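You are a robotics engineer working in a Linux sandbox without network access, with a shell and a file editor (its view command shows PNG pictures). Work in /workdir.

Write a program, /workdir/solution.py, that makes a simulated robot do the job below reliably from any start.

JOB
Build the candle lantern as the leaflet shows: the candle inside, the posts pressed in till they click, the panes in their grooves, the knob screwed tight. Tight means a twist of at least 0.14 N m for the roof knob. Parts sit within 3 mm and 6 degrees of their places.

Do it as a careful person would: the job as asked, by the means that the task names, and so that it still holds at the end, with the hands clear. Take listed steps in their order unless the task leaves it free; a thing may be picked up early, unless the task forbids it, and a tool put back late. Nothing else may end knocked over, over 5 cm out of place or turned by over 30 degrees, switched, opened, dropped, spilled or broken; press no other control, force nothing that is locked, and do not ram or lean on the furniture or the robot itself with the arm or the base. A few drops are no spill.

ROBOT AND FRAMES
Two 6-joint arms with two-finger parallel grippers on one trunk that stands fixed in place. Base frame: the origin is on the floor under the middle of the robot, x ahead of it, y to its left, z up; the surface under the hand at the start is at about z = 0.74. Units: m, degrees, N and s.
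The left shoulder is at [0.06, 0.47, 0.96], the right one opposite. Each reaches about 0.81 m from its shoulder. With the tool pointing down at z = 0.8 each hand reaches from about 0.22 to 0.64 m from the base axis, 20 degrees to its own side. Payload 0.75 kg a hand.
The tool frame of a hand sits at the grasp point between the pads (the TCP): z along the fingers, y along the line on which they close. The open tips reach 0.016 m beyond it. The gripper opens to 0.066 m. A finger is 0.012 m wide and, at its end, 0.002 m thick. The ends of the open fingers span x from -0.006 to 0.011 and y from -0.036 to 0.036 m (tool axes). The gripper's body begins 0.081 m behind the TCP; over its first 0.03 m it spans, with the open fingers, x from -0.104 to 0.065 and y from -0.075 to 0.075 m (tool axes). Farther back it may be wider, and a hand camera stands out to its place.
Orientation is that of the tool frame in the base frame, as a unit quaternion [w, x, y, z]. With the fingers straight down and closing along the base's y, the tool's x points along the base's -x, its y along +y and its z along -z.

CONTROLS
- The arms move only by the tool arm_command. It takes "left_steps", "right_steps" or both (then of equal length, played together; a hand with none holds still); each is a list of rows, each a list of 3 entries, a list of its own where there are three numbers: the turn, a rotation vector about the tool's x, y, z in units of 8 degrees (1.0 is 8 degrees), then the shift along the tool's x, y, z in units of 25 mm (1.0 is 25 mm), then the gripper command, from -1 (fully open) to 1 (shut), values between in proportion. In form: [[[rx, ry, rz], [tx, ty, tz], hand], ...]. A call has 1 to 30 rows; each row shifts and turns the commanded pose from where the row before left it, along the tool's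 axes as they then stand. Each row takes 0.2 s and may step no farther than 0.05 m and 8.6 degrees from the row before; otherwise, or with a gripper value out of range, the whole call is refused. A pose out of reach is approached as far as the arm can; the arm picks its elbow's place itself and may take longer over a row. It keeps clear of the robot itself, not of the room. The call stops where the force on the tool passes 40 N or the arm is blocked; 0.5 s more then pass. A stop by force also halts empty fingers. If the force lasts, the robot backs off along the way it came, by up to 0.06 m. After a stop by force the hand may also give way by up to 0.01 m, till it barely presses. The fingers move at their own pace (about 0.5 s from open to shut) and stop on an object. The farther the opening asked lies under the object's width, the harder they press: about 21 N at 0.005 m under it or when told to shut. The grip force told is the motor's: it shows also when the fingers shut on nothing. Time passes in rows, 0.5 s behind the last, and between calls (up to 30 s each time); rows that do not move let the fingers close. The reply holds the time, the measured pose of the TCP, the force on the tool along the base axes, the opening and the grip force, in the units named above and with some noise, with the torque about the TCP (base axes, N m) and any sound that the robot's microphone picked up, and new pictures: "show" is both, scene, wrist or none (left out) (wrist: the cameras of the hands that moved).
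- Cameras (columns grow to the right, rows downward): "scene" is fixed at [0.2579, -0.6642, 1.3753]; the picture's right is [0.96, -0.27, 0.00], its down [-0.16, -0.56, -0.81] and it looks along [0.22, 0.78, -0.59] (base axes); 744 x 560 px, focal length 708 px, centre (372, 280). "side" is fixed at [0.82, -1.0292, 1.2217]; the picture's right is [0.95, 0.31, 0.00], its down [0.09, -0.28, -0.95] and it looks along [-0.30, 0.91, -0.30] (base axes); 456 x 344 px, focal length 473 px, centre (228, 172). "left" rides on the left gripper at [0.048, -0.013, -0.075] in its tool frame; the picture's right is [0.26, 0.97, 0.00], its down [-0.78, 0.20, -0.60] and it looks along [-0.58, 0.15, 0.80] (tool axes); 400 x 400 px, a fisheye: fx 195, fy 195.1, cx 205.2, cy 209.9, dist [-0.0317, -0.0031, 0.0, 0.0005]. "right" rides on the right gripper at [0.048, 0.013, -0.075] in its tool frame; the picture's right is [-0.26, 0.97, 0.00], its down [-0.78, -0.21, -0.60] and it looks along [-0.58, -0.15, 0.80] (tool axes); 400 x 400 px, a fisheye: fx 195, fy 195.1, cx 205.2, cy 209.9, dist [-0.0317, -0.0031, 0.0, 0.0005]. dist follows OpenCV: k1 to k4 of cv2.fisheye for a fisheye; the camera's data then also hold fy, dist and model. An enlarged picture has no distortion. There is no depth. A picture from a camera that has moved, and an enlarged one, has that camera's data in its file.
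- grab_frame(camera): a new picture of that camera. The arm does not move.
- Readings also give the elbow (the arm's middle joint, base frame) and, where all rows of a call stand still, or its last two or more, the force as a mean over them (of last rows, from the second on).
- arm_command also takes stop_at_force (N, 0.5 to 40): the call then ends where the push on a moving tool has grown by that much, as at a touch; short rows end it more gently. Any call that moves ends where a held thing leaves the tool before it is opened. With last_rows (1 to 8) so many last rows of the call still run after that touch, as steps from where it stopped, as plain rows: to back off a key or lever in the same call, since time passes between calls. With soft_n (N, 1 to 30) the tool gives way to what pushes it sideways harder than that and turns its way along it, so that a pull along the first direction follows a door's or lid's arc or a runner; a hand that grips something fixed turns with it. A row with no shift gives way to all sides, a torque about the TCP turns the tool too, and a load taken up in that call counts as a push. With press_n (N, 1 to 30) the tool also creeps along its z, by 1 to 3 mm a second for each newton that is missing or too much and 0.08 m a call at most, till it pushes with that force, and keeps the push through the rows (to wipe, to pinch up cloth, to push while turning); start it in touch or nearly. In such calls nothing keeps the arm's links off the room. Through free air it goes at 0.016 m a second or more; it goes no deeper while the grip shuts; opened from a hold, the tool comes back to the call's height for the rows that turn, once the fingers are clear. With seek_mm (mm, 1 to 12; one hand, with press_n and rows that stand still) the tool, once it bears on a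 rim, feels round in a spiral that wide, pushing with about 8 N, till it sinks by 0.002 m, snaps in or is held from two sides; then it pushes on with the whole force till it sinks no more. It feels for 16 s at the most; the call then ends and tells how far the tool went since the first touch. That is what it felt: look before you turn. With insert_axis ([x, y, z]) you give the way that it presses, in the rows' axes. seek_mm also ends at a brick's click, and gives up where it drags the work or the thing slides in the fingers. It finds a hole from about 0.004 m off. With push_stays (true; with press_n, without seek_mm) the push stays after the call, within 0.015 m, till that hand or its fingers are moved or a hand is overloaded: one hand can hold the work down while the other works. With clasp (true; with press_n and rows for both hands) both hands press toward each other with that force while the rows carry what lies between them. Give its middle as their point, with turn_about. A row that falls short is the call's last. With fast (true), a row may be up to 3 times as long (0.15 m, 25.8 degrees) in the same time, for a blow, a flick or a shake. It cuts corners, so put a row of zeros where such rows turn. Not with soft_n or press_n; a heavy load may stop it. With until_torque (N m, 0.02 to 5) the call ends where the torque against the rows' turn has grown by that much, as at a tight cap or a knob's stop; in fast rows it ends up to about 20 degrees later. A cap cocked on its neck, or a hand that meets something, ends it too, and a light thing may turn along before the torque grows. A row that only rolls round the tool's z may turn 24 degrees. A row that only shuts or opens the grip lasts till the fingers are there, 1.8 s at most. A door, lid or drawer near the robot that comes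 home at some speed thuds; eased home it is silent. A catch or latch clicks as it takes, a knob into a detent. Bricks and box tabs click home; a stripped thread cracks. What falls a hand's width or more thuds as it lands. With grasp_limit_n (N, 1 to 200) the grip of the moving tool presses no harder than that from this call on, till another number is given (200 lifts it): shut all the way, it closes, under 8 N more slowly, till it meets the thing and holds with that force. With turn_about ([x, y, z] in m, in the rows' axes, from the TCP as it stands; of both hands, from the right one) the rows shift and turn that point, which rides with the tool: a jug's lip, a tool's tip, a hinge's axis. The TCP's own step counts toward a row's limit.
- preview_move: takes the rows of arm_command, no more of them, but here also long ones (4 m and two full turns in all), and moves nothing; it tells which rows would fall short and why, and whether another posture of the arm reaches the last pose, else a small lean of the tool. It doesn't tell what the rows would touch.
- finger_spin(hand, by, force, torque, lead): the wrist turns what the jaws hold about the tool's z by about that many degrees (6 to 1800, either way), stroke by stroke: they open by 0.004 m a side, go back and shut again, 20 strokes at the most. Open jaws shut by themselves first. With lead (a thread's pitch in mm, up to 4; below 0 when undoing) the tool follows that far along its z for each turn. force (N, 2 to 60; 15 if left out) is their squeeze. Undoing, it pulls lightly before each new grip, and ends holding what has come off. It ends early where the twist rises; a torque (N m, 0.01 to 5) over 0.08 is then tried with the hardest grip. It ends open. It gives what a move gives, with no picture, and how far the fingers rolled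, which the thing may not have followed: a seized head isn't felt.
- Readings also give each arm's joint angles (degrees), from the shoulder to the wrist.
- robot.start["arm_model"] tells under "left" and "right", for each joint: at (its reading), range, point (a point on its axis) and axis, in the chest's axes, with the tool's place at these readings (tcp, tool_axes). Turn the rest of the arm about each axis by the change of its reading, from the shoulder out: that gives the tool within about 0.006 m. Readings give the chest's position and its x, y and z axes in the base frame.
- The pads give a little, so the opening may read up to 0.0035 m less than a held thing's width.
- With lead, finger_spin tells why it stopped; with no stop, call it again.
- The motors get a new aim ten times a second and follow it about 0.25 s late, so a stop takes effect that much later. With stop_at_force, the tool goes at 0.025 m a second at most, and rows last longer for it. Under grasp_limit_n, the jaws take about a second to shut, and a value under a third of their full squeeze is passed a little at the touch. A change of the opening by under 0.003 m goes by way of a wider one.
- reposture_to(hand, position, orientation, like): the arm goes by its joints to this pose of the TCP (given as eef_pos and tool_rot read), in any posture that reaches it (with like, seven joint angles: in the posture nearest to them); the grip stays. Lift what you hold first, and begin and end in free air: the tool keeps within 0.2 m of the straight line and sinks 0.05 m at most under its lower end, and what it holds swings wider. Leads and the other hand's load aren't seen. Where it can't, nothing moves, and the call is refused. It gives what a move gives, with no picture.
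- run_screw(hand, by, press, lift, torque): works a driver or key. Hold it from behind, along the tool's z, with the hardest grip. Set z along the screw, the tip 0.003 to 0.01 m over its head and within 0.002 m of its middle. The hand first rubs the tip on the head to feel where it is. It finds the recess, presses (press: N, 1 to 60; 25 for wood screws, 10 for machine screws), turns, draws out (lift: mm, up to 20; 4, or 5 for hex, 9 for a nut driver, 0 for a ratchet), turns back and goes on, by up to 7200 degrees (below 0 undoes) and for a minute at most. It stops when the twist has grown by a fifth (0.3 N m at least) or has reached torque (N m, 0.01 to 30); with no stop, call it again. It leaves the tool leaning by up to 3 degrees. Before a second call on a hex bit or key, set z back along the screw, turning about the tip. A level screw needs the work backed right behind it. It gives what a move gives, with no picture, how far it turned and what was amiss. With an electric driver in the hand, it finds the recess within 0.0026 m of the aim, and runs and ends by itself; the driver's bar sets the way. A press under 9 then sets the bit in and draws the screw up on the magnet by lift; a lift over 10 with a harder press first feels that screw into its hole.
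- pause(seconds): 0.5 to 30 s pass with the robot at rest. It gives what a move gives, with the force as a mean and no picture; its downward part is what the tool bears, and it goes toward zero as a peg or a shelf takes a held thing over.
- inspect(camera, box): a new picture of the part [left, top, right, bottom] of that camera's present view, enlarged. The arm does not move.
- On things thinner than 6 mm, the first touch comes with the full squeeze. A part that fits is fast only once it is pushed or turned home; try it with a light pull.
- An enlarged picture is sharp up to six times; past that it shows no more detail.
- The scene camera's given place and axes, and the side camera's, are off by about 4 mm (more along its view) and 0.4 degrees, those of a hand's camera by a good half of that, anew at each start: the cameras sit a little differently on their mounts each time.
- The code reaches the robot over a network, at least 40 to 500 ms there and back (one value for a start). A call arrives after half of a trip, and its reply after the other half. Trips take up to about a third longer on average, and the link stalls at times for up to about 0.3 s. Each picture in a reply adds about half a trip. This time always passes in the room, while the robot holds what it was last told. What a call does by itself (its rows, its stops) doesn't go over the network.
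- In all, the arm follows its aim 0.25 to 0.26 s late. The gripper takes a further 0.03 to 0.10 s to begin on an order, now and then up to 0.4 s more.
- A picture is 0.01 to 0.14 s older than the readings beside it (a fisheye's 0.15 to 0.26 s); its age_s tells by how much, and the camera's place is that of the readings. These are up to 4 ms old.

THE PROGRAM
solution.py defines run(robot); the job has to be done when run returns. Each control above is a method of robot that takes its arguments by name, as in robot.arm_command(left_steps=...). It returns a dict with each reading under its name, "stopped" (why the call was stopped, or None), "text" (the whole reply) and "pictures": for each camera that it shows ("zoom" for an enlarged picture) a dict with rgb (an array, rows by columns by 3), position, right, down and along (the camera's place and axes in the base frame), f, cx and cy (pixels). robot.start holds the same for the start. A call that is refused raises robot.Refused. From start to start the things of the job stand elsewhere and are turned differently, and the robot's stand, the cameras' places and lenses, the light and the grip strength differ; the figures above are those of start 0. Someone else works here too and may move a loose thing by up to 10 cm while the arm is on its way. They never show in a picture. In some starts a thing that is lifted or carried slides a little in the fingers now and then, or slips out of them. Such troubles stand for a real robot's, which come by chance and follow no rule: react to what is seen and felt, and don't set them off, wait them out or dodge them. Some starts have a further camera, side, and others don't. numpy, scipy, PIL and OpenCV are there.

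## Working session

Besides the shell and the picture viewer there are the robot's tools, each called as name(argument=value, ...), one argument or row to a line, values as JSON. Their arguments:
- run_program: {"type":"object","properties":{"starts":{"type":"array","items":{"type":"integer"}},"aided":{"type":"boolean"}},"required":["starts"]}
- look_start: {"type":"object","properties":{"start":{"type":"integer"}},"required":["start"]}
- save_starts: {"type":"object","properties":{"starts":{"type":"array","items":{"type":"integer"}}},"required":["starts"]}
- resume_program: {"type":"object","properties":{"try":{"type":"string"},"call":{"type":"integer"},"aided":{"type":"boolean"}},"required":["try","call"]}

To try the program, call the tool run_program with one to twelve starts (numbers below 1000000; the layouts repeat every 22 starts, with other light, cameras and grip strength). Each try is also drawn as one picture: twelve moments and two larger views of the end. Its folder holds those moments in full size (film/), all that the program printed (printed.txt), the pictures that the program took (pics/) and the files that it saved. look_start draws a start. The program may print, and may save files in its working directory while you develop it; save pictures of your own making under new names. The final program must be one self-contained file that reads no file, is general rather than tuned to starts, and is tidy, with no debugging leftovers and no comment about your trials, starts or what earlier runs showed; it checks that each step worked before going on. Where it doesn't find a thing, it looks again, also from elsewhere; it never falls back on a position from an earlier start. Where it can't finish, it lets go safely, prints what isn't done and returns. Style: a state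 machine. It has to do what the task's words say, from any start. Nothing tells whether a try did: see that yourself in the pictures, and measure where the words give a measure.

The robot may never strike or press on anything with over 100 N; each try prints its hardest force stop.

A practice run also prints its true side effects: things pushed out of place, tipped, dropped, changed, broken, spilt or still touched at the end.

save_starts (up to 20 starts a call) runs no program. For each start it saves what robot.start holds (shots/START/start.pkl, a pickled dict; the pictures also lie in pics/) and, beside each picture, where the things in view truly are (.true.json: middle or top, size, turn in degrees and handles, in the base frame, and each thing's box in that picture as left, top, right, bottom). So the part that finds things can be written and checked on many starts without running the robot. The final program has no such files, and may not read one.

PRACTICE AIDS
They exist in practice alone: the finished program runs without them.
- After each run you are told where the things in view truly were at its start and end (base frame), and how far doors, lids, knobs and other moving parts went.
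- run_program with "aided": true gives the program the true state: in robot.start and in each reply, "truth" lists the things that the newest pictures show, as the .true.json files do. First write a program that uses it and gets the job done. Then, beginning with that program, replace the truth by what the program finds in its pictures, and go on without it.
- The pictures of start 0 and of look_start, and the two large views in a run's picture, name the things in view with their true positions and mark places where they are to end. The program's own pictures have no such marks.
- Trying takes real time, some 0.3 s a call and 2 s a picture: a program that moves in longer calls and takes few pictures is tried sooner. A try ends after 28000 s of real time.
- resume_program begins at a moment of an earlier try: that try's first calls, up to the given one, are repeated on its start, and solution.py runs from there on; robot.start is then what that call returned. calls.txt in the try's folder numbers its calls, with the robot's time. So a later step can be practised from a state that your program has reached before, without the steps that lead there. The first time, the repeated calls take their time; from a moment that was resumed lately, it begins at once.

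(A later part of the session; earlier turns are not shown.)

```bash
cd /workdir && cat src/50_world.py src/55_find.py
```

```text
# ---------------------------------------------------------------- what is known of the table

LEFT_WALL = 0.61
LEAFLET_FOOT = 0.725
LEAFLET_LEAN = 30 * DEG


class Thing:
    """A part or a rack. It rides with its parent, a thing or an arm, if it has one."""

    def __init__(self, kind, parent=None, at=(0, 0, 0)):
        self.kind, self.shape = kind, SHAPES[kind]
        self.parent, self.local = parent, pose(np.array(at) * MM)
        self.home, self.lost, self.nests, self.hauled = None, parent is None, (), 0

    def put(self, T, parent=None):
        self.parent, self.lost = parent, False
        self.local = inv(self._frame()) @ T

    def lose(self, *nests):
        """It has to be looked for, on the table and in these nests: each a holder, or None, and a pose in it."""
        self.put(self.T)
        self.lost, self.nests = True, nests

    def _frame(self):
        if self.parent is None:
            return np.eye(4)
        return self.parent.tool if isinstance(self.parent, Arm) else self.parent.T

    @property
    def T(self):
        return self._frame() @ self.local

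    @property
    def root(self):
        return self.parent.root if isinstance(self.parent, Thing) else self


class World:
    """The kit, the large things first, and the table's near edge. A thing counts as lost until it is seen."""

    def __init__(self):
        self.kit = [Thing(kind) for kind in ("base", "frame", "roof", "post rack", "pane rack", "candle", "socket", "knob")]
        self.kit += [Thing("post", self.one("post rack"), (sx * RACK_SPAN, sy * RACK_SPAN, RACK_TOP)) for sx, sy in CORNERS]
        self.kit += [Thing("pane", self.one("pane rack"), (0, y, SLOT_FLOOR)) for y in SLOTS]
        self.edge = None

    @property
    def things(self):
        return [thing for thing in self.kit if not thing.root.lost]

    def lost(self):
        return [thing for thing in self.kit if thing.lost]

    def all(self, kind):
        return [thing for thing in self.things if thing.kind == kind]

    def one(self, kind):
        return next(thing for thing in self.kit if thing.kind == kind)

    def roots(self):
        return [thing for thing in self.things if thing.parent is None]

    def children(self, parent):
        return [thing for thing in self.kit if thing.parent is parent]

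    def members(self, root):
        return [thing for thing in self.kit if thing.root is root]

    def solids(self, without=()):
        return [(thing.shape, thing.T) for thing in self.things if thing not in without]

    def group(self, root, without=None, panes=False):
        """The shapes that ride rigidly with a thing, and everything else. Panes rattle, so they are mostly left out."""
        members = [thing for thing in self.members(root)
                   if thing is root or (panes or thing.kind != "pane") and thing is not without]
        back = inv(root.T)
        return [(thing.shape, back @ thing.T) for thing in members], self.solids(members)


def place_of(T):
    return np.array([T[0, 3], T[1, 3], yaw_of(T)])


def on_table(place):
    return upright(place[0], place[1], TABLE, place[2])


def box_distances(places, shape, points):
    """How far each of the points lies from the shape's outer box at each place (x, y, yaw)."""
    x, y = (points[:, k] - places[..., k, None] for k in (0, 1))
    c, s = np.cos(places[..., 2, None]), np.sin(places[..., 2, None])
    hx, hy, _ = shape.corners.max(0)
    return np.hypot(np.maximum(np.abs(c * x + s * y) - hx, 0), np.maximum(np.abs(c * y - s * x) - hy, 0))


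def clearance(bodies, obstacles):
    """The least distance between two lists of placed shapes, up to 5 cm."""
    least = 0.05
    for shape, T in bodies:
        for other, where in obstacles:
            if norm(apply(T, shape.middle) - apply(where, other.middle)) < shape.radius + other.radius + least:
                relative = inv(T) @ where
                least = min(least, shape.distance(apply(relative, np.vstack([other.points[::2], other.corners]))),
                            other.distance(apply(inv(relative), np.vstack([shape.points[::2], shape.corners]))))
    return least


def room_clearance(bodies):
    """The least distance of placed shapes from the leaflet's stand or the wall, and from the table."""
    points = np.vstack([apply(T, shape.corners) for shape, T in bodies])
    heights = points[:, 2] - TABLE
    stand = (LEAFLET_FOOT - points[:, 0]) * math.cos(LEAFLET_LEAN) + heights * math.sin(LEAFLET_LEAN)
    return min(stand.min(), LEFT_WALL - points[:, 1].max()), heights.min()


def aim_view(view, world):
    """Turns a hand camera's pose till the things' outlines lie roughly on the picture."""
    group = [(thing.shape, inv(view.T) @ thing.T) for thing in world.things if thing.kind != "pane"]
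    span = np.arange(-8, 8.1, 0.7) * DEG
    turns = np.array([(x, y, z) for x in span for y in span for z in np.arange(-6, 6.1, 2) * DEG])
    poses = np.repeat(view.T[None], len(turns), axis=0)
    poses[:, :3, :3] = view.T[:3, :3] @ Rotation.from_rotvec(turns).as_matrix()
    start = poses[Outline(view, group, view.T).scores(poses, 2).argmax()]
    fit = refine([view], group, start, np.r_[[10 * MM] * 3, [3 * DEG] * 3], reaches=(6, 6, 4, 3))
    view.T = view.T @ inv(fit.T) @ view.T
    return fit


def calibrate(views, world, reaches=(5, 4, 3, 2, 2)):
    """Fits the cameras' flaws and the places of the things on the table to all views at once.

    Returns for each thing the share of its outline that lies on edges, view by view.
    """
    owners = list(dict.fromkeys(view.owner for view in views))
    roots = world.roots()
    spreads = ([owner.spread for owner in owners] + [view.owner.jitter for view in views]
               + [np.array([0.05, 0.05, 0.5])] * len(roots))
    ends = np.cumsum([len(spread) for spread in spreads])
    place = {key: np.arange(end - len(spread), end) for key, spread, end in zip(owners + views + roots, spreads, ends)}
    stiffness = 1 / np.concatenate(spreads) ** 2
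    level = np.eye(6)[:, [0, 1, 5]]
    softness = np.diag(np.r_[[0.2 * MM] * 3, [0.2 * DEG] * 3] ** 2)
    jitters = {view: gap(view.owner.camera_at(view.q), view.T) for view in views}
    supports = {}
    for reach in reaches:
        found = []
        for view in views:
            for root in roots:
                outline = Outline(view, *world.group(root)[:1], root.T, world.group(root)[1])
                if len(outline) >= 20:
                    found.append((view, root, Evidence(outline, reach)))
        levers = {view: np.stack([gap(view.owner.camera_at(view.q), view.owner.camera_at(view.q, view.owner.flaws + d))
                                  for d in np.eye(len(view.owner.spread)) * 1e-6], axis=1) / 1e-6 for view in views}
        for width in WIDTHS * reach:
            H = np.diag(stiffness)
            b = -stiffness * np.concatenate([owner.flaws for owner in owners] + [jitters[view] for view in views]
                                            + [np.zeros(3 * len(roots))])
            supports = {root: [] for root in roots}
            for view, root, evidence in found:
                information, pull, hits = evidence.weigh(root.T, width)
                supports[root].append(hits / evidence.weights.sum())
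                soften = np.linalg.inv(np.eye(6) + information @ softness) * min(1.0, supports[root][-1] / 0.7) ** 4
                seen = -adjoint(inv(root.T) @ view.T)
                J = np.hstack([seen @ levers[view], seen, level])
                index = np.r_[place[view.owner], place[view], place[root]]
                H[np.ix_(index, index)] += J.T @ soften @ information @ J
                b[index] += J.T @ soften @ pull
            step = np.linalg.solve(H, b)
            for owner in owners:
                owner.flaws = owner.flaws + step[place[owner]]
            for view in views:
                jitters[view] = jitters[view] + step[place[view]]
                view.T = nudged(view.owner.camera_at(view.q), jitters[view])
            for root in roots:
                root.put(nudged(root.T, level @ step[place[root]]))
    return supports


# ---------------------------------------------------------------- finding things

ON_TABLE = np.r_[0.01, 0.01, 0.3 * MM, 0.1 * DEG, 0.1 * DEG, 6 * DEG]
ASKEW = np.r_[5 * MM, 5 * MM, 5 * MM, 8 * DEG, 8 * DEG, 6 * DEG]
FOLDS = {"base": 4, "frame": 4, "roof": 4, "post rack": 4, "pane rack": 2}
PRESENT, FOUND = 0.36, 0.45
TILE = 0.075
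TILES = [(x, y) for x in np.arange(0.27, 0.74, TILE) for y in np.arange(-0.31, 0.40, TILE)]


def alone(thing):
    return [(thing.shape, np.eye(4))]


def sits(fit, T):
    """Whether the fit shows a part resting level at T."""
    off = gap(T, fit.T)
    return fit.match > PRESENT and max(norm(off[:2]), abs(off[2])) < 4.5 * MM and norm(off[3:5]) < 3.5 * DEG


def seek(views, world, thing, T):
    """The fit of a part that rests at T, or else stands near it, perhaps high or askew."""
    group, others = alone(thing), world.solids([thing])
    fit = refine(views, group, T, ASKEW, others)
    print("  seek", thing.kind, round(fit.match, 2), fit.count, fmt(gap(T, fit.T)))  #D
    if sits(fit, T):
        return Fit(T, fit.count, fit.support, fit.match)
    starts = [sweep(views, group, lifted(T, lift), 0.012, 0.0015, others=others)[0] for lift in (0.0, 0.005)]
    return max([fit] + [refine(views, group, start, ASKEW, others) for start in starts], key=lambda fit: fit.match)


def find(scanned, views, world, thing):
    """Looks for a lost thing on the table and in its nests, and puts it where it shows best."""
    options = [] if thing.kind in ("post", "pane") else [(search(scanned, views, world, thing), None, FOUND)]
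    for holder, local in thing.nests:
        if holder is None or not holder.root.lost:
            options.append((seek(views, world, thing, holder.T @ local if holder else local), holder, PRESENT))
    print("  find", thing.kind, [(round(float(fit.match), 2), holder and holder.kind) for fit, holder, _ in options])  #D
    options = [(fit, holder) for fit, holder, least in options if fit.match > least]
    if options:
        fit, holder = max(options, key=lambda option: option[0].match)
        if thing.home is None or apart(fit.T, thing.T) > 0.03:
            thing.home = fit.T
        thing.put(fit.T if holder else on_table(place_of(fit.T)), holder)


def candidates(views, world, thing):
    """For each tile of the table, the free place where the thing's outline matches the pictures best; the best first."""
    group, _ = world.group(thing, panes=True)
    fold = FOLDS.get(thing.kind)
    step, blur, yaws = (0.005, 2.5, np.arange(0, 360 / fold, 9) * DEG) if fold else (0.003, 1.5, [0.0])
    span = np.arange(step / 2, TILE, step) - TILE / 2
    found = []
    for tile in TILES:
        spots = np.array([(x, y) for x in span for y in span]) + tile
        for other in world.roots():
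            spots = spots[box_distances(place_of(other.T), other.shape, spots) > thing.shape.corners[:, 0].max() - 0.012]
        best = (0.0, None)
        for yaw in yaws if len(spots) else ():
            T = on_table((*tile, yaw))
            poses = np.repeat(T[None], len(spots), axis=0)
            poses[:, :2, 3] = spots
            scores = mean_scores([Outline(view, group, T) for view in views], poses, blur)
            best = max(best, (scores.max(), poses[scores.argmax()]), key=lambda entry: entry[0])
        found += [best] if best[0] > 0 else []
    return [T for _, T in sorted(found, key=lambda entry: -entry[0])]


def search(scanned, views, world, thing):
    """The best fit in all the views of those places for a lost thing that the scanned views suggest.

    Edges on the rim of a known thing do not count, and a place near where it was last seen counts for more.
    """
    group, others = world.group(thing, panes=True)
    yaws = np.arange(-4, 5, 4) * DEG if thing.kind in FOLDS else [0.0]
    fits = []
    for T in candidates(scanned, world, thing)[:12]:
        T, _ = sweep(scanned, group, T, 0.006, 0.0015, yaws)
        fit = refine(views, group, T, ON_TABLE, others, reaches=(3, 2))
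        outlines = [Outline(view, group, fit.T, others, 4 * MM) for view in views]
        shown = sum(map(len, outlines)) >= max(20, 0.4 * sum(len(Outline(view, group, fit.T)) for view in views))
        if shown and clearance([(thing.shape, fit.T)], others) > -3 * MM:
            near = thing.home is not None and apart(fit.T, thing.T) < 0.13
            fits.append(Fit(fit.T, fit.count, fit.support, mean_scores(outlines, [fit.T], 1)[0] + 0.06 * near))
    fits.sort(key=lambda fit: -fit.match)  #D
    if fits: print("  search", thing.kind, "%.2f/%.2f" % (fits[0].match, max([0] + [f.match for f in fits if apart(f.T, fits[0].T) > 0.015])), show(fits[0].T))  #D
    return max(fits, key=lambda fit: fit.match, default=Fit(thing.T))


def near_edge(views, world):
    """The x of the table's near edge."""
    line = Shape()
    line.line((0, -250, 0), (0, 350, 0))
    xs = np.arange(0.17, min(thing.T[0, 3] for thing in world.roots()), 0.001)
    scores = []
    for part in np.array_split(xs, 8):
        poses = [on_table((x, 0, 0)) for x in part]
        outlines = [Outline(view, [(line, np.eye(4))], poses[len(poses) // 2], world.solids()) for view in views]
        scores += list(mean_scores(outlines, poses, 1))
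    print("  edge", xs[np.argmax(scores)].round(3), np.round(np.max(scores), 2), np.round(np.max(np.array(scores)[np.abs(xs - xs[np.argmax(scores)]) > 0.008]), 2))  #D
    return float(xs[np.argmax(scores)])
```

```bash
cd /workdir && cat src/60_plan.py
```

```text
# ---------------------------------------------------------------- grasps and paths

class Grip:
    """How a part is held and set in (mm, degrees, N).

    width: across the pads; height: of the pinch on the part; depth: of the pinch along the fingers from the TCP;
    folds: the part's symmetry about its axis; play: how much wider the fingers open; sink: how far the part slides
    into its seat, under that push; spots: where it may be pinched; twists: of the pads against its faces;
    lead: how far ahead of the spot leaning fingers stand, so that their low corners lie on it.
    """

    def __init__(self, width, height, depth, folds, play, sink=0, push=0, spots=((0, 0),), twists=(0,), steepest=40,
                 lead=0):
        self.width, self.height, self.depth, self.sink = width * MM, height * MM, depth * MM, sink * MM
        self.push, self.lead = push, lead * MM
        self.turns = np.arange(folds) * 2 * math.pi / folds
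        self.pitches = np.arange(0, steepest + 1, 10) * DEG
        self.ways = [pose((x * MM, y * MM, 0), rot_z(twist * DEG)) for x, y in spots for twist in twists]
        self.opening = min(FULL_OPENING, self.width + play * MM)

    def holds(self, opening):
        return max(0.8 * MM, self.width - 4.5 * MM) < opening < self.width + 3 * MM

    def tool(self, pitch, way):
        """The tool's pose in the part's frame."""
        corner = max(0.0, self.depth - 0.009) * math.sin(pitch)
        reach = self.depth + max(0.0, pitch - 40 * DEG) * 0.015
        ahead = self.lead if pitch else 0.0
        return way @ pose((ahead, 0, self.height + corner), pointing(0, pitch)) @ pose((0, 0, -reach))


ROUND = 18
GRIPS = {
    "socket": Grip(46, 12.5, 12, ROUND, play=14, sink=RECESS_DEPTH, push=6),
    "candle": Grip(39, 42, 2, ROUND, play=18, sink=13, push=6, steepest=50),
    "post": Grip(18, 72, 2, 4, play=12, sink=TENON, push=14),
    "pane": Grip(3, 84, 2, 2, play=15, sink=POST_TOP, push=5, spots=((0, 0), (8, 0), (16, 0))),
    "frame": Grip(22, 7.5, 11, 4, play=14, sink=9, push=8, spots=((0, -44), (0, 44))),
    "roof": Grip(34, 46, 8, 4, play=18, sink=SPIGOT, push=7, twists=(0, 45)),
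    "knob": Grip(26.6, 14.5, 8, ROUND, play=16, sink=9, push=4, steepest=50),
}
HANDLES = {
    "base": Grip(42.3, 20.5, 16, 4, play=12, push=6, spots=((0, -44.85), (0, 44.85)), lead=5),
    "post": Grip(18, 56, 2, 4, play=12, steepest=20),
    "pane": Grip(3, 56, 6, 2, play=13),
}


class Carry:
    """A planned move of a part: the arm, the tool's pose in the part's frame, and where the part is to go."""

    def __init__(self, merit, thing, grip, arm, grasp, goal):
        self.merit, self.thing, self.grip, self.arm, self.grasp, self.goal = merit, thing, grip, arm, grasp, goal


def spun(T, angle):
    return T @ pose(R=rot_z(angle))


def best_stance(arm, tools, rise, opening, obstacles, above=0.0):
    """Of the tool poses, the one with the most reach to spare and room around it, up to rise above it.

    Returns its merit, from 0 to 1, and its number, or None if none has a merit above the given one.
    """
    ranked = []
    for k, T in enumerate(tools):
        slack = min(arm.slack(T), arm.slack(lifted(T, rise)))
        if slack > 0:
            sideways = abs(arm.joints(T)[5]) / math.pi
            ranked.append((min(1.0, 0.3 + slack / (28 * DEG)) * (1 - 0.25 * sideways ** 2), k))
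    best = None
    for ease, k in sorted(ranked, reverse=True):
        room = 1.0
        for height in (0.0, 0.025, 0.06):
            if ease * room > above:
                hand = arm.hand_solids(lifted(tools[k], height), opening)
                room = min(room, (clearance(hand[:2], obstacles) + 0.001) / 0.012,
                           (min(clearance(hand[2:], obstacles), *room_clearance(hand[2:])) - 0.003) / 0.016)
        if ease * room > above:
            above, best = ease * room, (ease * room, k)
    return best


def plan_carry(world, arms, thing, goals, sink=0.0, pitches=None, beside=(), drag=False):
    """The best way to take the thing to one of the goals; beside are things that the fingers may come near.

    With drag, the thing is a handle: it keeps its turn, and what it stands in comes along.
    """
    grip = (HANDLES if drag else GRIPS)[thing.kind]
    here = world.solids([thing, *beside])
    there = world.solids([*world.members(thing.root), *beside]) if drag else here
    best = None
    for pitch in grip.pitches if pitches is None else pitches:
        for arm in arms:
            for way in grip.ways:
                liking = 1 - 0.5 * pitch - 10 * way[0, 3]
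                tool = grip.tool(pitch, way)
                grasps = [spun(np.eye(4), angle) @ tool for angle in grip.turns]
                for choice in np.arange(len(grasps)).reshape((-1, 1) if drag else (1, -1)):
                    floor = (best.merit if best else 0.03) / liking
                    take = best_stance(arm, [thing.T @ grasps[k] for k in choice], 0.03, grip.opening, here, floor)
                    if take is None:
                        continue
                    ends = [spun(goal, angle) for goal in goals for angle in grip.turns[choice]]
                    leave = best_stance(arm, [end @ tool for end in ends], sink + 0.02, grip.opening, there, floor)
                    if leave is not None:
                        k = choice[take[1]]
                        best = Carry(min(take[0], leave[0]) * liking, thing, grip, arm, grasps[k],
                                     spun(ends[leave[1]], -grip.turns[k]))
    return best


def within_reach(arm, T):
    """T, drawn toward the shoulder as far as the arm needs."""
    for _ in range(60):
        q = arm.joints(T)
        if q[2] > JOINT_LOW[2] and q[1] < JOINT_HIGH[1]:
            break
        T = shifted(T, unit((arm.shoulder[:3, 3] - T[:3, 3]) * (1, 1, 0)) * 0.004)
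    return T


def plan_path(world, arm, goal, pace):
    """Joint angles that lead up, over and down to goal, no higher than the things in the way demand."""
    start = arm.tool
    held = [thing for thing in world.things if thing.root.parent is arm]
    obstacles = world.solids(held)

    def room(T):
        bodies = arm.hand_solids(T, arm.asked if not held else arm.opening)
        bodies += [(thing.shape, T @ inv(start) @ thing.T) for thing in held]
        return min(clearance(bodies, obstacles), *room_clearance(bodies))

    ample = 0.048 if held and arm.held.kind in ("candle", "post", "pane") else 0.03
    needed = min(ample, 0.9 * max(room(start), 0.01), 0.9 * max(room(goal), 0.01))
    best = None
    for height in np.arange(min(start[2, 3], goal[2, 3]), 1.13, 0.025):
        up, down = (within_reach(arm, lifted(T, max(0.0, height - T[2, 3]))) for T in (start, goal))
        first, last = arm.joints(up), arm.joints(down)
        count = 1 + int(max(norm(up[:3, 3] - down[:3, 3]) / pace, np.abs(last - first).max() / (4 * pace)))
        shares = (1 - np.cos(np.linspace(0, math.pi, count + 3)[1:])) / 4 + np.linspace(0, 0.5, count + 3)[1:]
        over = [first + (last - first) * share for share in shares]
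        spare = 1.0
        for q, share in zip(over, shares):
            far = min(share, 1 - share) * norm(up[:3, 3] - down[:3, 3])
            spare = min(spare, room(arm.tool_at(q)) - min(ample, needed + 0.3 * far))
            if spare < (best[0] if best else -1.0):
                break
        else:
            best = (spare, arm.line(start, up, pace) + over + arm.line(down, goal, 0.6 * pace))
            if spare >= 0:
                break
    return best[1] if best else arm.line(start, goal, 0.6 * pace)


# ---------------------------------------------------------------- laying out the work

SHOULDERS = np.array([[0.06, 0.47], [0.06, -0.47]])
UPRIGHT_REACH = 0.551
RACK_SHIFT, RACK_TURN = 0.037, 21 * DEG
ASIDE_COSTS = {"socket": 1.0, "candle": 1.2, "knob": 0.7, "frame": 2.2, "roof": 3.5}
HAUL_COST, BARRED = 1.3, 100.0


class Haul:
    """A way (x, y, yaw) on which to drag a thing over the table, and the parts that stand on it."""

    def __init__(self, thing, way, blockers, cost):
        self.thing, self.way, self.blockers, self.cost = thing, way, blockers, cost
        self.stays = np.allclose(way[0], way[-1])
        self.goal = on_table(way[-1])
        self.carry = None


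def footprint(thing):
    return apply(thing.T, np.vstack([thing.shape.points[::4], thing.shape.corners]))[:, :2]


def gaps(places, shape, thing):
    if np.linalg.norm(places[..., :2] - thing.T[:2, 3], axis=-1).min() > shape.radius + thing.shape.radius + 0.04:
        return np.full(places.shape[:-1], 0.04)
    return box_distances(places, shape, footprint(thing)).min(-1)


def edge_spare(world, places, shape):
    """How far the shape at each place keeps from the table's near edge."""
    hx, hy, _ = shape.corners.max(0)
    return places[..., 0] - hx * np.abs(np.cos(places[..., 2])) - hy * np.abs(np.sin(places[..., 2])) - world.edge


def wrist_distance(centres, yaws):
    """How far from the left shoulder the wrist is when a pane that stands so is held with a fair lean."""
    lean = 0.085 * np.stack([np.cos(yaws), np.sin(yaws)], axis=-1)
    return np.minimum(*(np.linalg.norm(centres + side * lean - SHOULDERS[0], axis=-1) for side in (-1, 1)))


def reach_cost(spare, ample):
    return np.maximum(ample - spare, 0) / 0.016 + np.maximum(0.004 - spare, 0) / 0.002


def site_costs(world, places, leeway=0.0):
    """How hard it is for the arms to build with the base at each place."""
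    xy, yaw = places[..., :2], places[..., 2]
    left, right = (np.linalg.norm(xy - shoulder, axis=-1) for shoulder in SHOULDERS)
    spare = [UPRIGHT_REACH - np.minimum(left, right), 0.695 - right, edge_spare(world, places, SHAPES["base"]) + 0.024]
    for a in yaw + np.arange(4).reshape(-1, *[1] * yaw.ndim) * math.pi / 2:
        spare.append(0.57 - wrist_distance(xy + POST_SPAN * MM * np.stack([np.sin(a), -np.cos(a)], axis=-1), a))
    return reach_cost(np.min(spare, axis=0) + leeway, 0.028) + 3.0 * (left > UPRIGHT_REACH + leeway)


def ranked_hauls(world, thing, ends, bows, costs, room):
    """The cheapest hauls along bowed ways to those ends. The first end is where the thing stands."""
    start = place_of(thing.T)
    share = np.linspace(0, 1, 9)[:, None, None]
    across = (ends - start)[:, [1, 0, 2]] * (1, -1, 0) * bows[:, None]
    ways = (start + (ends - start) * share + across * 4 * share * (1 - share)).transpose(1, 0, 2)
    moves = np.arange(len(ends)) > 0
    costs = costs + moves * (HAUL_COST + np.abs(bows) + 3 * np.linalg.norm((ends - start) * (1, 1, 0.1), axis=1))
    costs += BARRED * (moves & (np.linalg.norm((ends - start) * (1, 1, 0.09), axis=1) < 0.016))
    blocked = {}
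    for other in world.roots():
        if other is not thing:
            near = gaps(ways, thing.shape, other)
            blocked[other] = moves & ((near.min(1) < np.minimum(0.012, near[:, 0] - 0.002)) | (near[:, -1] < room))
            costs += np.where(blocked[other], ASIDE_COSTS.get(other.kind, BARRED),
                              moves * np.maximum(2.2 * room - near[:, -1], 0) * 15)
    return [Haul(thing, ways[k], [other for other in blocked if blocked[other][k]], costs[k])
            for k in np.argsort(costs)[:30] if k == 0 or costs[k] < BARRED]


def base_hauls(world):
    """Ways to sites where the left hand can stand upright over the lantern and both hands reach it."""
    base = world.one("base")
    start = place_of(base.T)
    grid = np.array(np.meshgrid(np.arange(0.31, 0.48, 0.01), np.arange(-0.09, 0.16, 0.01),
                                start[2] + np.arange(-45, 46, 15) * DEG, np.arange(-0.3, 0.31, 0.15))).reshape(4, -1).T
    grid = grid[site_costs(world, grid[:, :3]) % 3.0 < 1.0]
    grid = np.vstack([np.r_[start, 0], grid[site_costs(world, grid[:, :3]) < 4.0]])
    costs = site_costs(world, grid[:, :3], leeway=0.007 * (np.arange(len(grid)) == 0))
    return ranked_hauls(world, base, grid[:, :3], grid[:, 3], costs, 0.017)


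def rack_ends(world, rack, shifts, turns):
    """Where the rack stands, and places that it may take: those so shifted and turned from its home."""
    start, home = place_of(rack.T), place_of(rack.home)
    ends = np.array([(x, y, turn_) for x, y in shifts for turn_ in turns]) + home
    ends[:, 2] = start[2] + wrap(ends[:, 2] - start[2])
    return np.vstack([start, ends[edge_spare(world, ends, rack.shape) > -0.012]]), home


def pane_rack_hauls(world):
    """Ways that bring the farthest pane in the rack within the left arm's reach."""
    rack = world.one("pane rack")
    steps = np.arange(-0.036, 0.037, 0.006)
    ends, home = rack_ends(world, rack, [(x, y) for x in steps for y in steps if math.hypot(x, y) < RACK_SHIFT],
                           np.linspace(-RACK_TURN, RACK_TURN, 15))
    across = np.stack([-np.sin(ends[:, 2]), np.cos(ends[:, 2])], axis=-1)
    spare = np.min([np.ones(len(ends))] + [0.592 - wrist_distance(ends[:, :2] + across * pane.local[1, 3], ends[:, 2])
                                           for pane in world.children(rack)], axis=0)
    strays = np.square(np.c_[ends[:, :2] - home[:2], wrap(ends[:, 2] - home[2])] / (RACK_SHIFT, RACK_SHIFT, RACK_TURN))
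    costs = reach_cost(spare, 0.024) + 0.3 * strays.sum(1)
    return ranked_hauls(world, rack, ends, np.zeros(len(ends)), costs, 0.005)


def post_rack_hauls(world):
    """Shifts of the post rack, ranked by how well they make room for the base and the pane rack."""
    rack, base = world.one("post rack"), world.one("base")
    if apart(rack.T, rack.home) > RACK_SHIFT / 2:
        return []
    shifts = [RACK_SHIFT * np.array([math.cos(a), math.sin(a)]) for a in np.arange(12) * math.pi / 6]
    ends, _ = rack_ends(world, rack, shifts, [0.0])
    hauls = ranked_hauls(world, rack, ends, np.zeros(len(ends)), np.zeros(len(ends)), 0.008)
    before, least = (rack.T, base.T), math.inf
    for haul in hauls:
        if haul.cost + HAUL_COST < least:
            rack.put(haul.goal)
            site = base_hauls(world)[0]
            base.put(site.goal)
            haul.cost += site.cost + pane_rack_hauls(world)[0].cost
            least = min(least, haul.cost)
            rack.put(before[0])
            base.put(before[1])
        else:
            haul.cost = math.inf
    return sorted(hauls, key=lambda haul: haul.cost)


def plan_haul(world, arms, hauls):
    """The first of the hauls for which a hand finds a good hold; None if staying is better."""
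    for haul in hauls:
        if haul.stays:
            break
        thing = haul.thing
        carries = [plan_carry(world, arms, handle, [haul.goal @ inv(thing.T) @ handle.T], beside=haul.blockers, drag=True)
                   for handle in ([thing] if thing.kind == "base" else world.children(thing))]
        haul.carry = max(filter(None, carries), key=lambda carry: carry.merit, default=None)
        if haul.carry and haul.carry.merit > 0.15:
            return haul
    return None


def free_spots(world, thing, kept=None):
    """Poses on bare table with finger room for the thing, off the way of a haul that is to be kept free."""
    half = thing.shape.corners[:, :2].max()
    places = np.array(np.meshgrid(np.arange(world.edge + 0.012 + half, 0.64, 0.02), np.arange(half - 0.26, 0.45, 0.02),
                                  [yaw_of(thing.T)])).reshape(3, -1).T
    others = [other for other in world.roots() if other is not thing]
    free = np.all([gaps(places, thing.shape, other) > 0.02 for other in others], axis=0)
    ways = [(other.shape, place_of(other.T)[None]) for other in others]
    for shape, way in ways + ([(kept.thing.shape, kept.way)] if kept else []):
        free &= box_distances(way, shape, places).min(0) > half + 0.03
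    return [on_table(place) for place in places[free]]


def plan_relay(world, arms, thing, spots):
    """A carry to one of the spots, the earlier in the list the better."""
    best = None
    for arm in arms:
        near = [T for T in spots if apart(T, arm.shoulder) < 0.68]
        for first in range(0, min(len(near), 60), 6):
            carry = plan_carry(world, [arm], thing, near[first:first + 6])
            if carry and (best is None or carry.merit > best.merit + 0.05):
                best = carry
            if carry and carry.merit > 0.5 - first / 60:
                break
    return best


def plan_aside(world, arms, thing, kept=None):
    """A carry to a free spot nearby from which the thing can be taken again."""
    def detour(T):
        return apart(T, thing.T) + 3 * max(0.0, min(apart(T, arm.shoulder) for arm in arms) - 0.56)
    return plan_relay(world, arms, thing, sorted(free_spots(world, thing, kept), key=detour))


def plan_handover(world, arms, thing, taker):
    """A carry to a free spot where the taker gets a better hold of the thing."""
    base = world.one("base")
    spots = sorted((T for T in free_spots(world, thing) if apart(T, thing.T) > 0.03),
                   key=lambda T: apart(T, thing.T) + 3 * max(0.0, 0.17 - apart(T, base.T)))
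    for reach in (0.56, 0.67):
        carry = plan_relay(world, arms, thing, [T for T in spots if 0.25 < apart(T, taker.shoulder) < reach])
        if carry:
            return carry
    return None
```

```bash
cd /workdir && cat src/70_work.py
```

```text
# ---------------------------------------------------------------- handling

FIRM_HOLD = np.r_[1.5 * MM, 0.8 * MM, 0.8 * MM, 0.3 * DEG, 0.5 * DEG, 0.3 * DEG]
LOOSE_HOLD = np.r_[3 * MM, 0.8 * MM, 3 * MM, 0.3 * DEG, 4 * DEG, 0.3 * DEG]
SLIDES = np.array([(along, across) for along in np.arange(-8, 29, 1.5) for across in np.arange(-8, 8.1, 1.0)]) * MM
WORK_AREA = np.array([(x, y, z) for x in (0.24, 0.72) for y in (-0.3, 0.36) for z in (TABLE, TABLE + 0.11)])
# Where the left hand looks from: x, y, z, heading, pitch and roll. The right hand mirrors it.
SURVEY = ((0.40, 0.22, 0.99, 0, 25, 0), (0.50, 0.16, 0.97, -35, 15, 0), (0.36, 0.10, 1.00, 40, 30, 0),
          (0.47, 0.02, 0.98, 5, 35, 0), (0.33, 0.03, 0.98, -30, 15, 0), (0.54, 0.24, 1.00, 30, 5, 0),
          (0.42, 0.14, 1.02, -55, 25, 0), (0.50, 0.08, 0.93, 0, 25, 145), (0.50, 0.08, 0.93, 0, 25, -145))


def top_of(thing):
    return apply(thing.T, thing.shape.corners)[:, 2].max() + (0.009 if thing.kind in ("post", "roof") else 0)


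def slid_fit(views, group, tool, others):
    """The best fit of a held part among all the ways in which it may have slid down and swung between the pads."""
    down = unit(-tool[2, :3] * (1, 0, 1))
    shifts = SLIDES @ np.array([down, np.cross((0, 1, 0), down)])
    starts = []
    for band in np.arange(-28, 29, 4):
        poses = tool @ np.array([pose(R=rot_y((band + tip) * DEG)) for tip in (-4 / 3, 0, 4 / 3)]).repeat(len(shifts), 0)
        poses[:, :3, 3] += np.tile(shifts, (3, 1)) @ tool[:3, :3].T
        middle = tool @ pose(down * 0.008, rot_y(band * DEG))
        scores = mean_scores([Outline(view, group, middle, others) for view in views], poses, 2)
        starts.append((scores.max(), poses[scores.argmax()]))
    starts.sort(key=lambda start: -start[0])
    return max((refine(views, group, T, LOOSE_HOLD, others) for _, T in starts[:6]), key=lambda fit: fit.match)


class Worker:
    """The two arms, the room's camera and the picture of the table that they share."""

    def __init__(self, robot):
        self.robot = robot
        self.arms = [Arm(robot, "left"), Arm(robot, "right")]
        self.scene = Watcher(robot, "scene")
        self.world = World()
        self.troubles = 0

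    def other(self, arm):
        return self.arms[arm is self.arms[0]]

    def rest_pose(self, arm):
        return pose((0.28, 0.48, 1.0), pointing(0)) if arm.side > 0 else pose((0.25, -0.70, 1.0), pointing(-50 * DEG))

    def park(self, arm):
        if apart(arm.tool, self.rest_pose(arm)) > 0.05:
            arm.follow(plan_path(self.world, arm, self.rest_pose(arm), 0.04))

    def travel(self, arm, goal):
        self.park(self.other(arm))
        arm.follow(plan_path(self.world, arm, goal, 0.025 if arm.held else 0.04))

    def rise(self, arm, height, pace=0.01):
        arm.glide(within_reach(arm, lifted(arm.tool, height)), pace, free=False)

    def overview(self):
        """The work area as the room's camera sees it, with both arms out of the way."""
        for arm in self.arms:
            self.park(arm)
        return self.scene.zoom(self.scene.look(), WORK_AREA)

    def survey_views(self, arm, stations=SURVEY):
        views = []
        for x, y, z, heading, pitch, roll in stations:
            point = (x, y * arm.side, z)
            T = spun(pose(point, pointing(arm.heading_to(point) + heading * DEG * arm.side, pitch * DEG)), roll * DEG)
            while clearance(arm.hand_solids(T, arm.asked), self.world.solids()) < 0.04:
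                T = within_reach(arm, lifted(T, 0.02))
            self.travel(arm, T)
            views.append(arm.look())
        return views

    def look_round(self):
        """Views by the room's camera and by each empty hand; after each further trouble from other stations."""
        views, first = [self.overview()], 1 + 3 * max(0, self.troubles - 1)
        dev_snap(self, views[0])  #D
        for arm in self.arms:
            views += [] if arm.held else self.survey_views(arm, [SURVEY[(first + k) % 7] for k in range(3)])
        return views

    def review(self, scanned, views):
        """Checks each thing on the table against the views, and searches the scanned ones for those that are lost."""
        world = self.world
        for thing in world.roots():
            group, others = world.group(thing)
            fit = refine(views, group, thing.T, ON_TABLE, others)
            print("  review", thing.kind, round(fit.match, 2), fit.count, fmt(gap(thing.T, fit.T)))  #D
            if fit.match > PRESENT:
                thing.put(on_table(place_of(fit.T)))
            elif fit.count > 20:
                thing.lose()
        for thing in world.lost():
            find(scanned, views, world, thing)

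    def check_neighbours(self, view, thing):
        """Makes sure that the things which the view shows large still stand where they did."""
        for other in self.world.roots():
            if other is not thing.root and other.shape.radius > 0.1 * norm(other.T[:3, 3] - view.T[:3, 3]):
                group, others = self.world.group(other)
                fit = refine([view], group, other.T, ON_TABLE, others)
                if fit.count: print("  other", other.kind, round(fit.match, 2), fit.count)  #D
                if fit.count > 40 and fit.match < 0.25:
                    raise Trouble(f"the {other.kind} is not where it was")

    def track(self, views, thing, without=None):
        """Brings the place of a thing on the table, with all that rides on it, up to date."""
        root = thing.root
        group, others = self.world.group(root, without)
        fit = refine(views, group, root.T, ON_TABLE, others)
        if fit.support < 0.6 or fit.match < PRESENT:
            start, _ = sweep(views, group, root.T, 0.02, 0.001, np.arange(-9, 10, 3) * DEG, others)
            fit = max(fit, refine(views, group, start, ON_TABLE, others), key=lambda f: f.match)
        print("  track", root.kind, round(fit.support, 2), round(fit.match, 2), fit.count, fmt(gap(root.T, fit.T)))  #D
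        if fit.support < 0.45 or fit.match < PRESENT or fit.count < 15:
            raise Trouble(f"the {root.kind} is not where it was")
        root.put(on_table(place_of(fit.T)))

    def check_grip(self, arm):
        if not GRIPS[arm.held.kind].holds(arm.opening):
            raise Trouble(f"the {arm.held.kind} has left the fingers")

    def check_hold(self, arm, views):
        """Brings the held part's place in the fingers up to date; it may have slid or tipped between the pads."""
        self.check_grip(arm)
        thing = arm.held
        group, others = [(thing.shape, arm.grasped)], self.world.solids([thing])
        fit = refine(views, group, arm.tool, FIRM_HOLD, others, reaches=(8, 6, 4, 2.5, 2))
        print("  hold", round(fit.support, 2), round(fit.match, 2), fit.count, fmt(gap(arm.tool, fit.T)), round(arm.opening * 1000, 1))  #D
        if fit.support < 0.8:
            slid = slid_fit(views, group, arm.tool, others)
            print("   slid?", round(slid.support, 2), round(slid.match, 2), fmt(gap(arm.tool, slid.T)))  #D
            if slid.support > max(0.6, fit.support + 0.08) and slid.match > fit.match:
                fit, arm.grasped = slid, inv(arm.tool) @ slid.T @ arm.grasped
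                thing.put(arm.tool @ arm.grasped, arm)
                return fit
        thing.put(fit.T @ arm.grasped, arm)
        return fit

    def pinch(self, carry):
        """Goes over the part, looks where it is, comes down and shuts the fingers on it."""
        thing, arm, grip = carry.thing, carry.arm, carry.grip
        height = max(0.04, top_of(thing) + 0.035 - (thing.T @ carry.grasp)[2, 3])
        arm.asked = grip.opening
        self.travel(arm, within_reach(arm, lifted(thing.T @ carry.grasp, height)))
        view = arm.look()
        self.track([view], thing)
        if not self.troubles:
            self.check_neighbours(view, thing)
        arm.settle(within_reach(arm, lifted(thing.T @ carry.grasp, height - 0.012)), 2 * MM, 3 * MM, tries=2)
        miss = arm.settle(thing.T @ carry.grasp, 0.8 * MM, 1.5 * MM, tries=3)
        if thing.kind == "base":
            arm.glide(thing.T @ carry.grasp, free=False, push=-grip.push * UP)
            miss = gap(thing.T @ carry.grasp, arm.tool)[:3]  #D
        arm.grip(0.0, grasp_limit_n=200)
        print("  pinch", thing.kind, "miss", (miss * 1000).round(1), "opening %.1f" % (arm.opening * 1000))  #D
        if not grip.holds(arm.opening):
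            raise Trouble(f"the fingers missed the {thing.kind}")

    def take(self, carry):
        thing, arm = carry.thing, carry.arm
        self.pinch(carry)
        off = gap(arm.tool, thing.T @ carry.grasp) * (1, 0, 1, 0, 1, thing.kind == "roof")
        arm.held, arm.grasped = thing, nudged(np.eye(4), off) @ inv(carry.grasp)
        thing.put(arm.tool @ arm.grasped, arm)

    def back_off(self, arm):
        """Takes a hand up from whatever it touches. It keeps a part that it still holds."""
        if arm.held and not GRIPS[arm.held.kind].holds(arm.opening):
            arm.held.lose()
            arm.held = None
        if apart(arm.tool, self.rest_pose(arm)) > 0.05:
            arm.friction = Friction()
            arm.relax()
            if not arm.held:
                arm.grip(max(arm.asked, arm.opening + 0.012))
            self.rise(arm, 0.05)

    def withdraw(self, carry):
        """Opens the fingers and draws them up clear of the part."""
        arm = carry.arm
        arm.relax()
        arm.grip(carry.grip.opening)
        arm.held = None
        self.rise(arm, max(0.03, top_of(carry.thing) + 0.045 - arm.tool[2, 3]))
```

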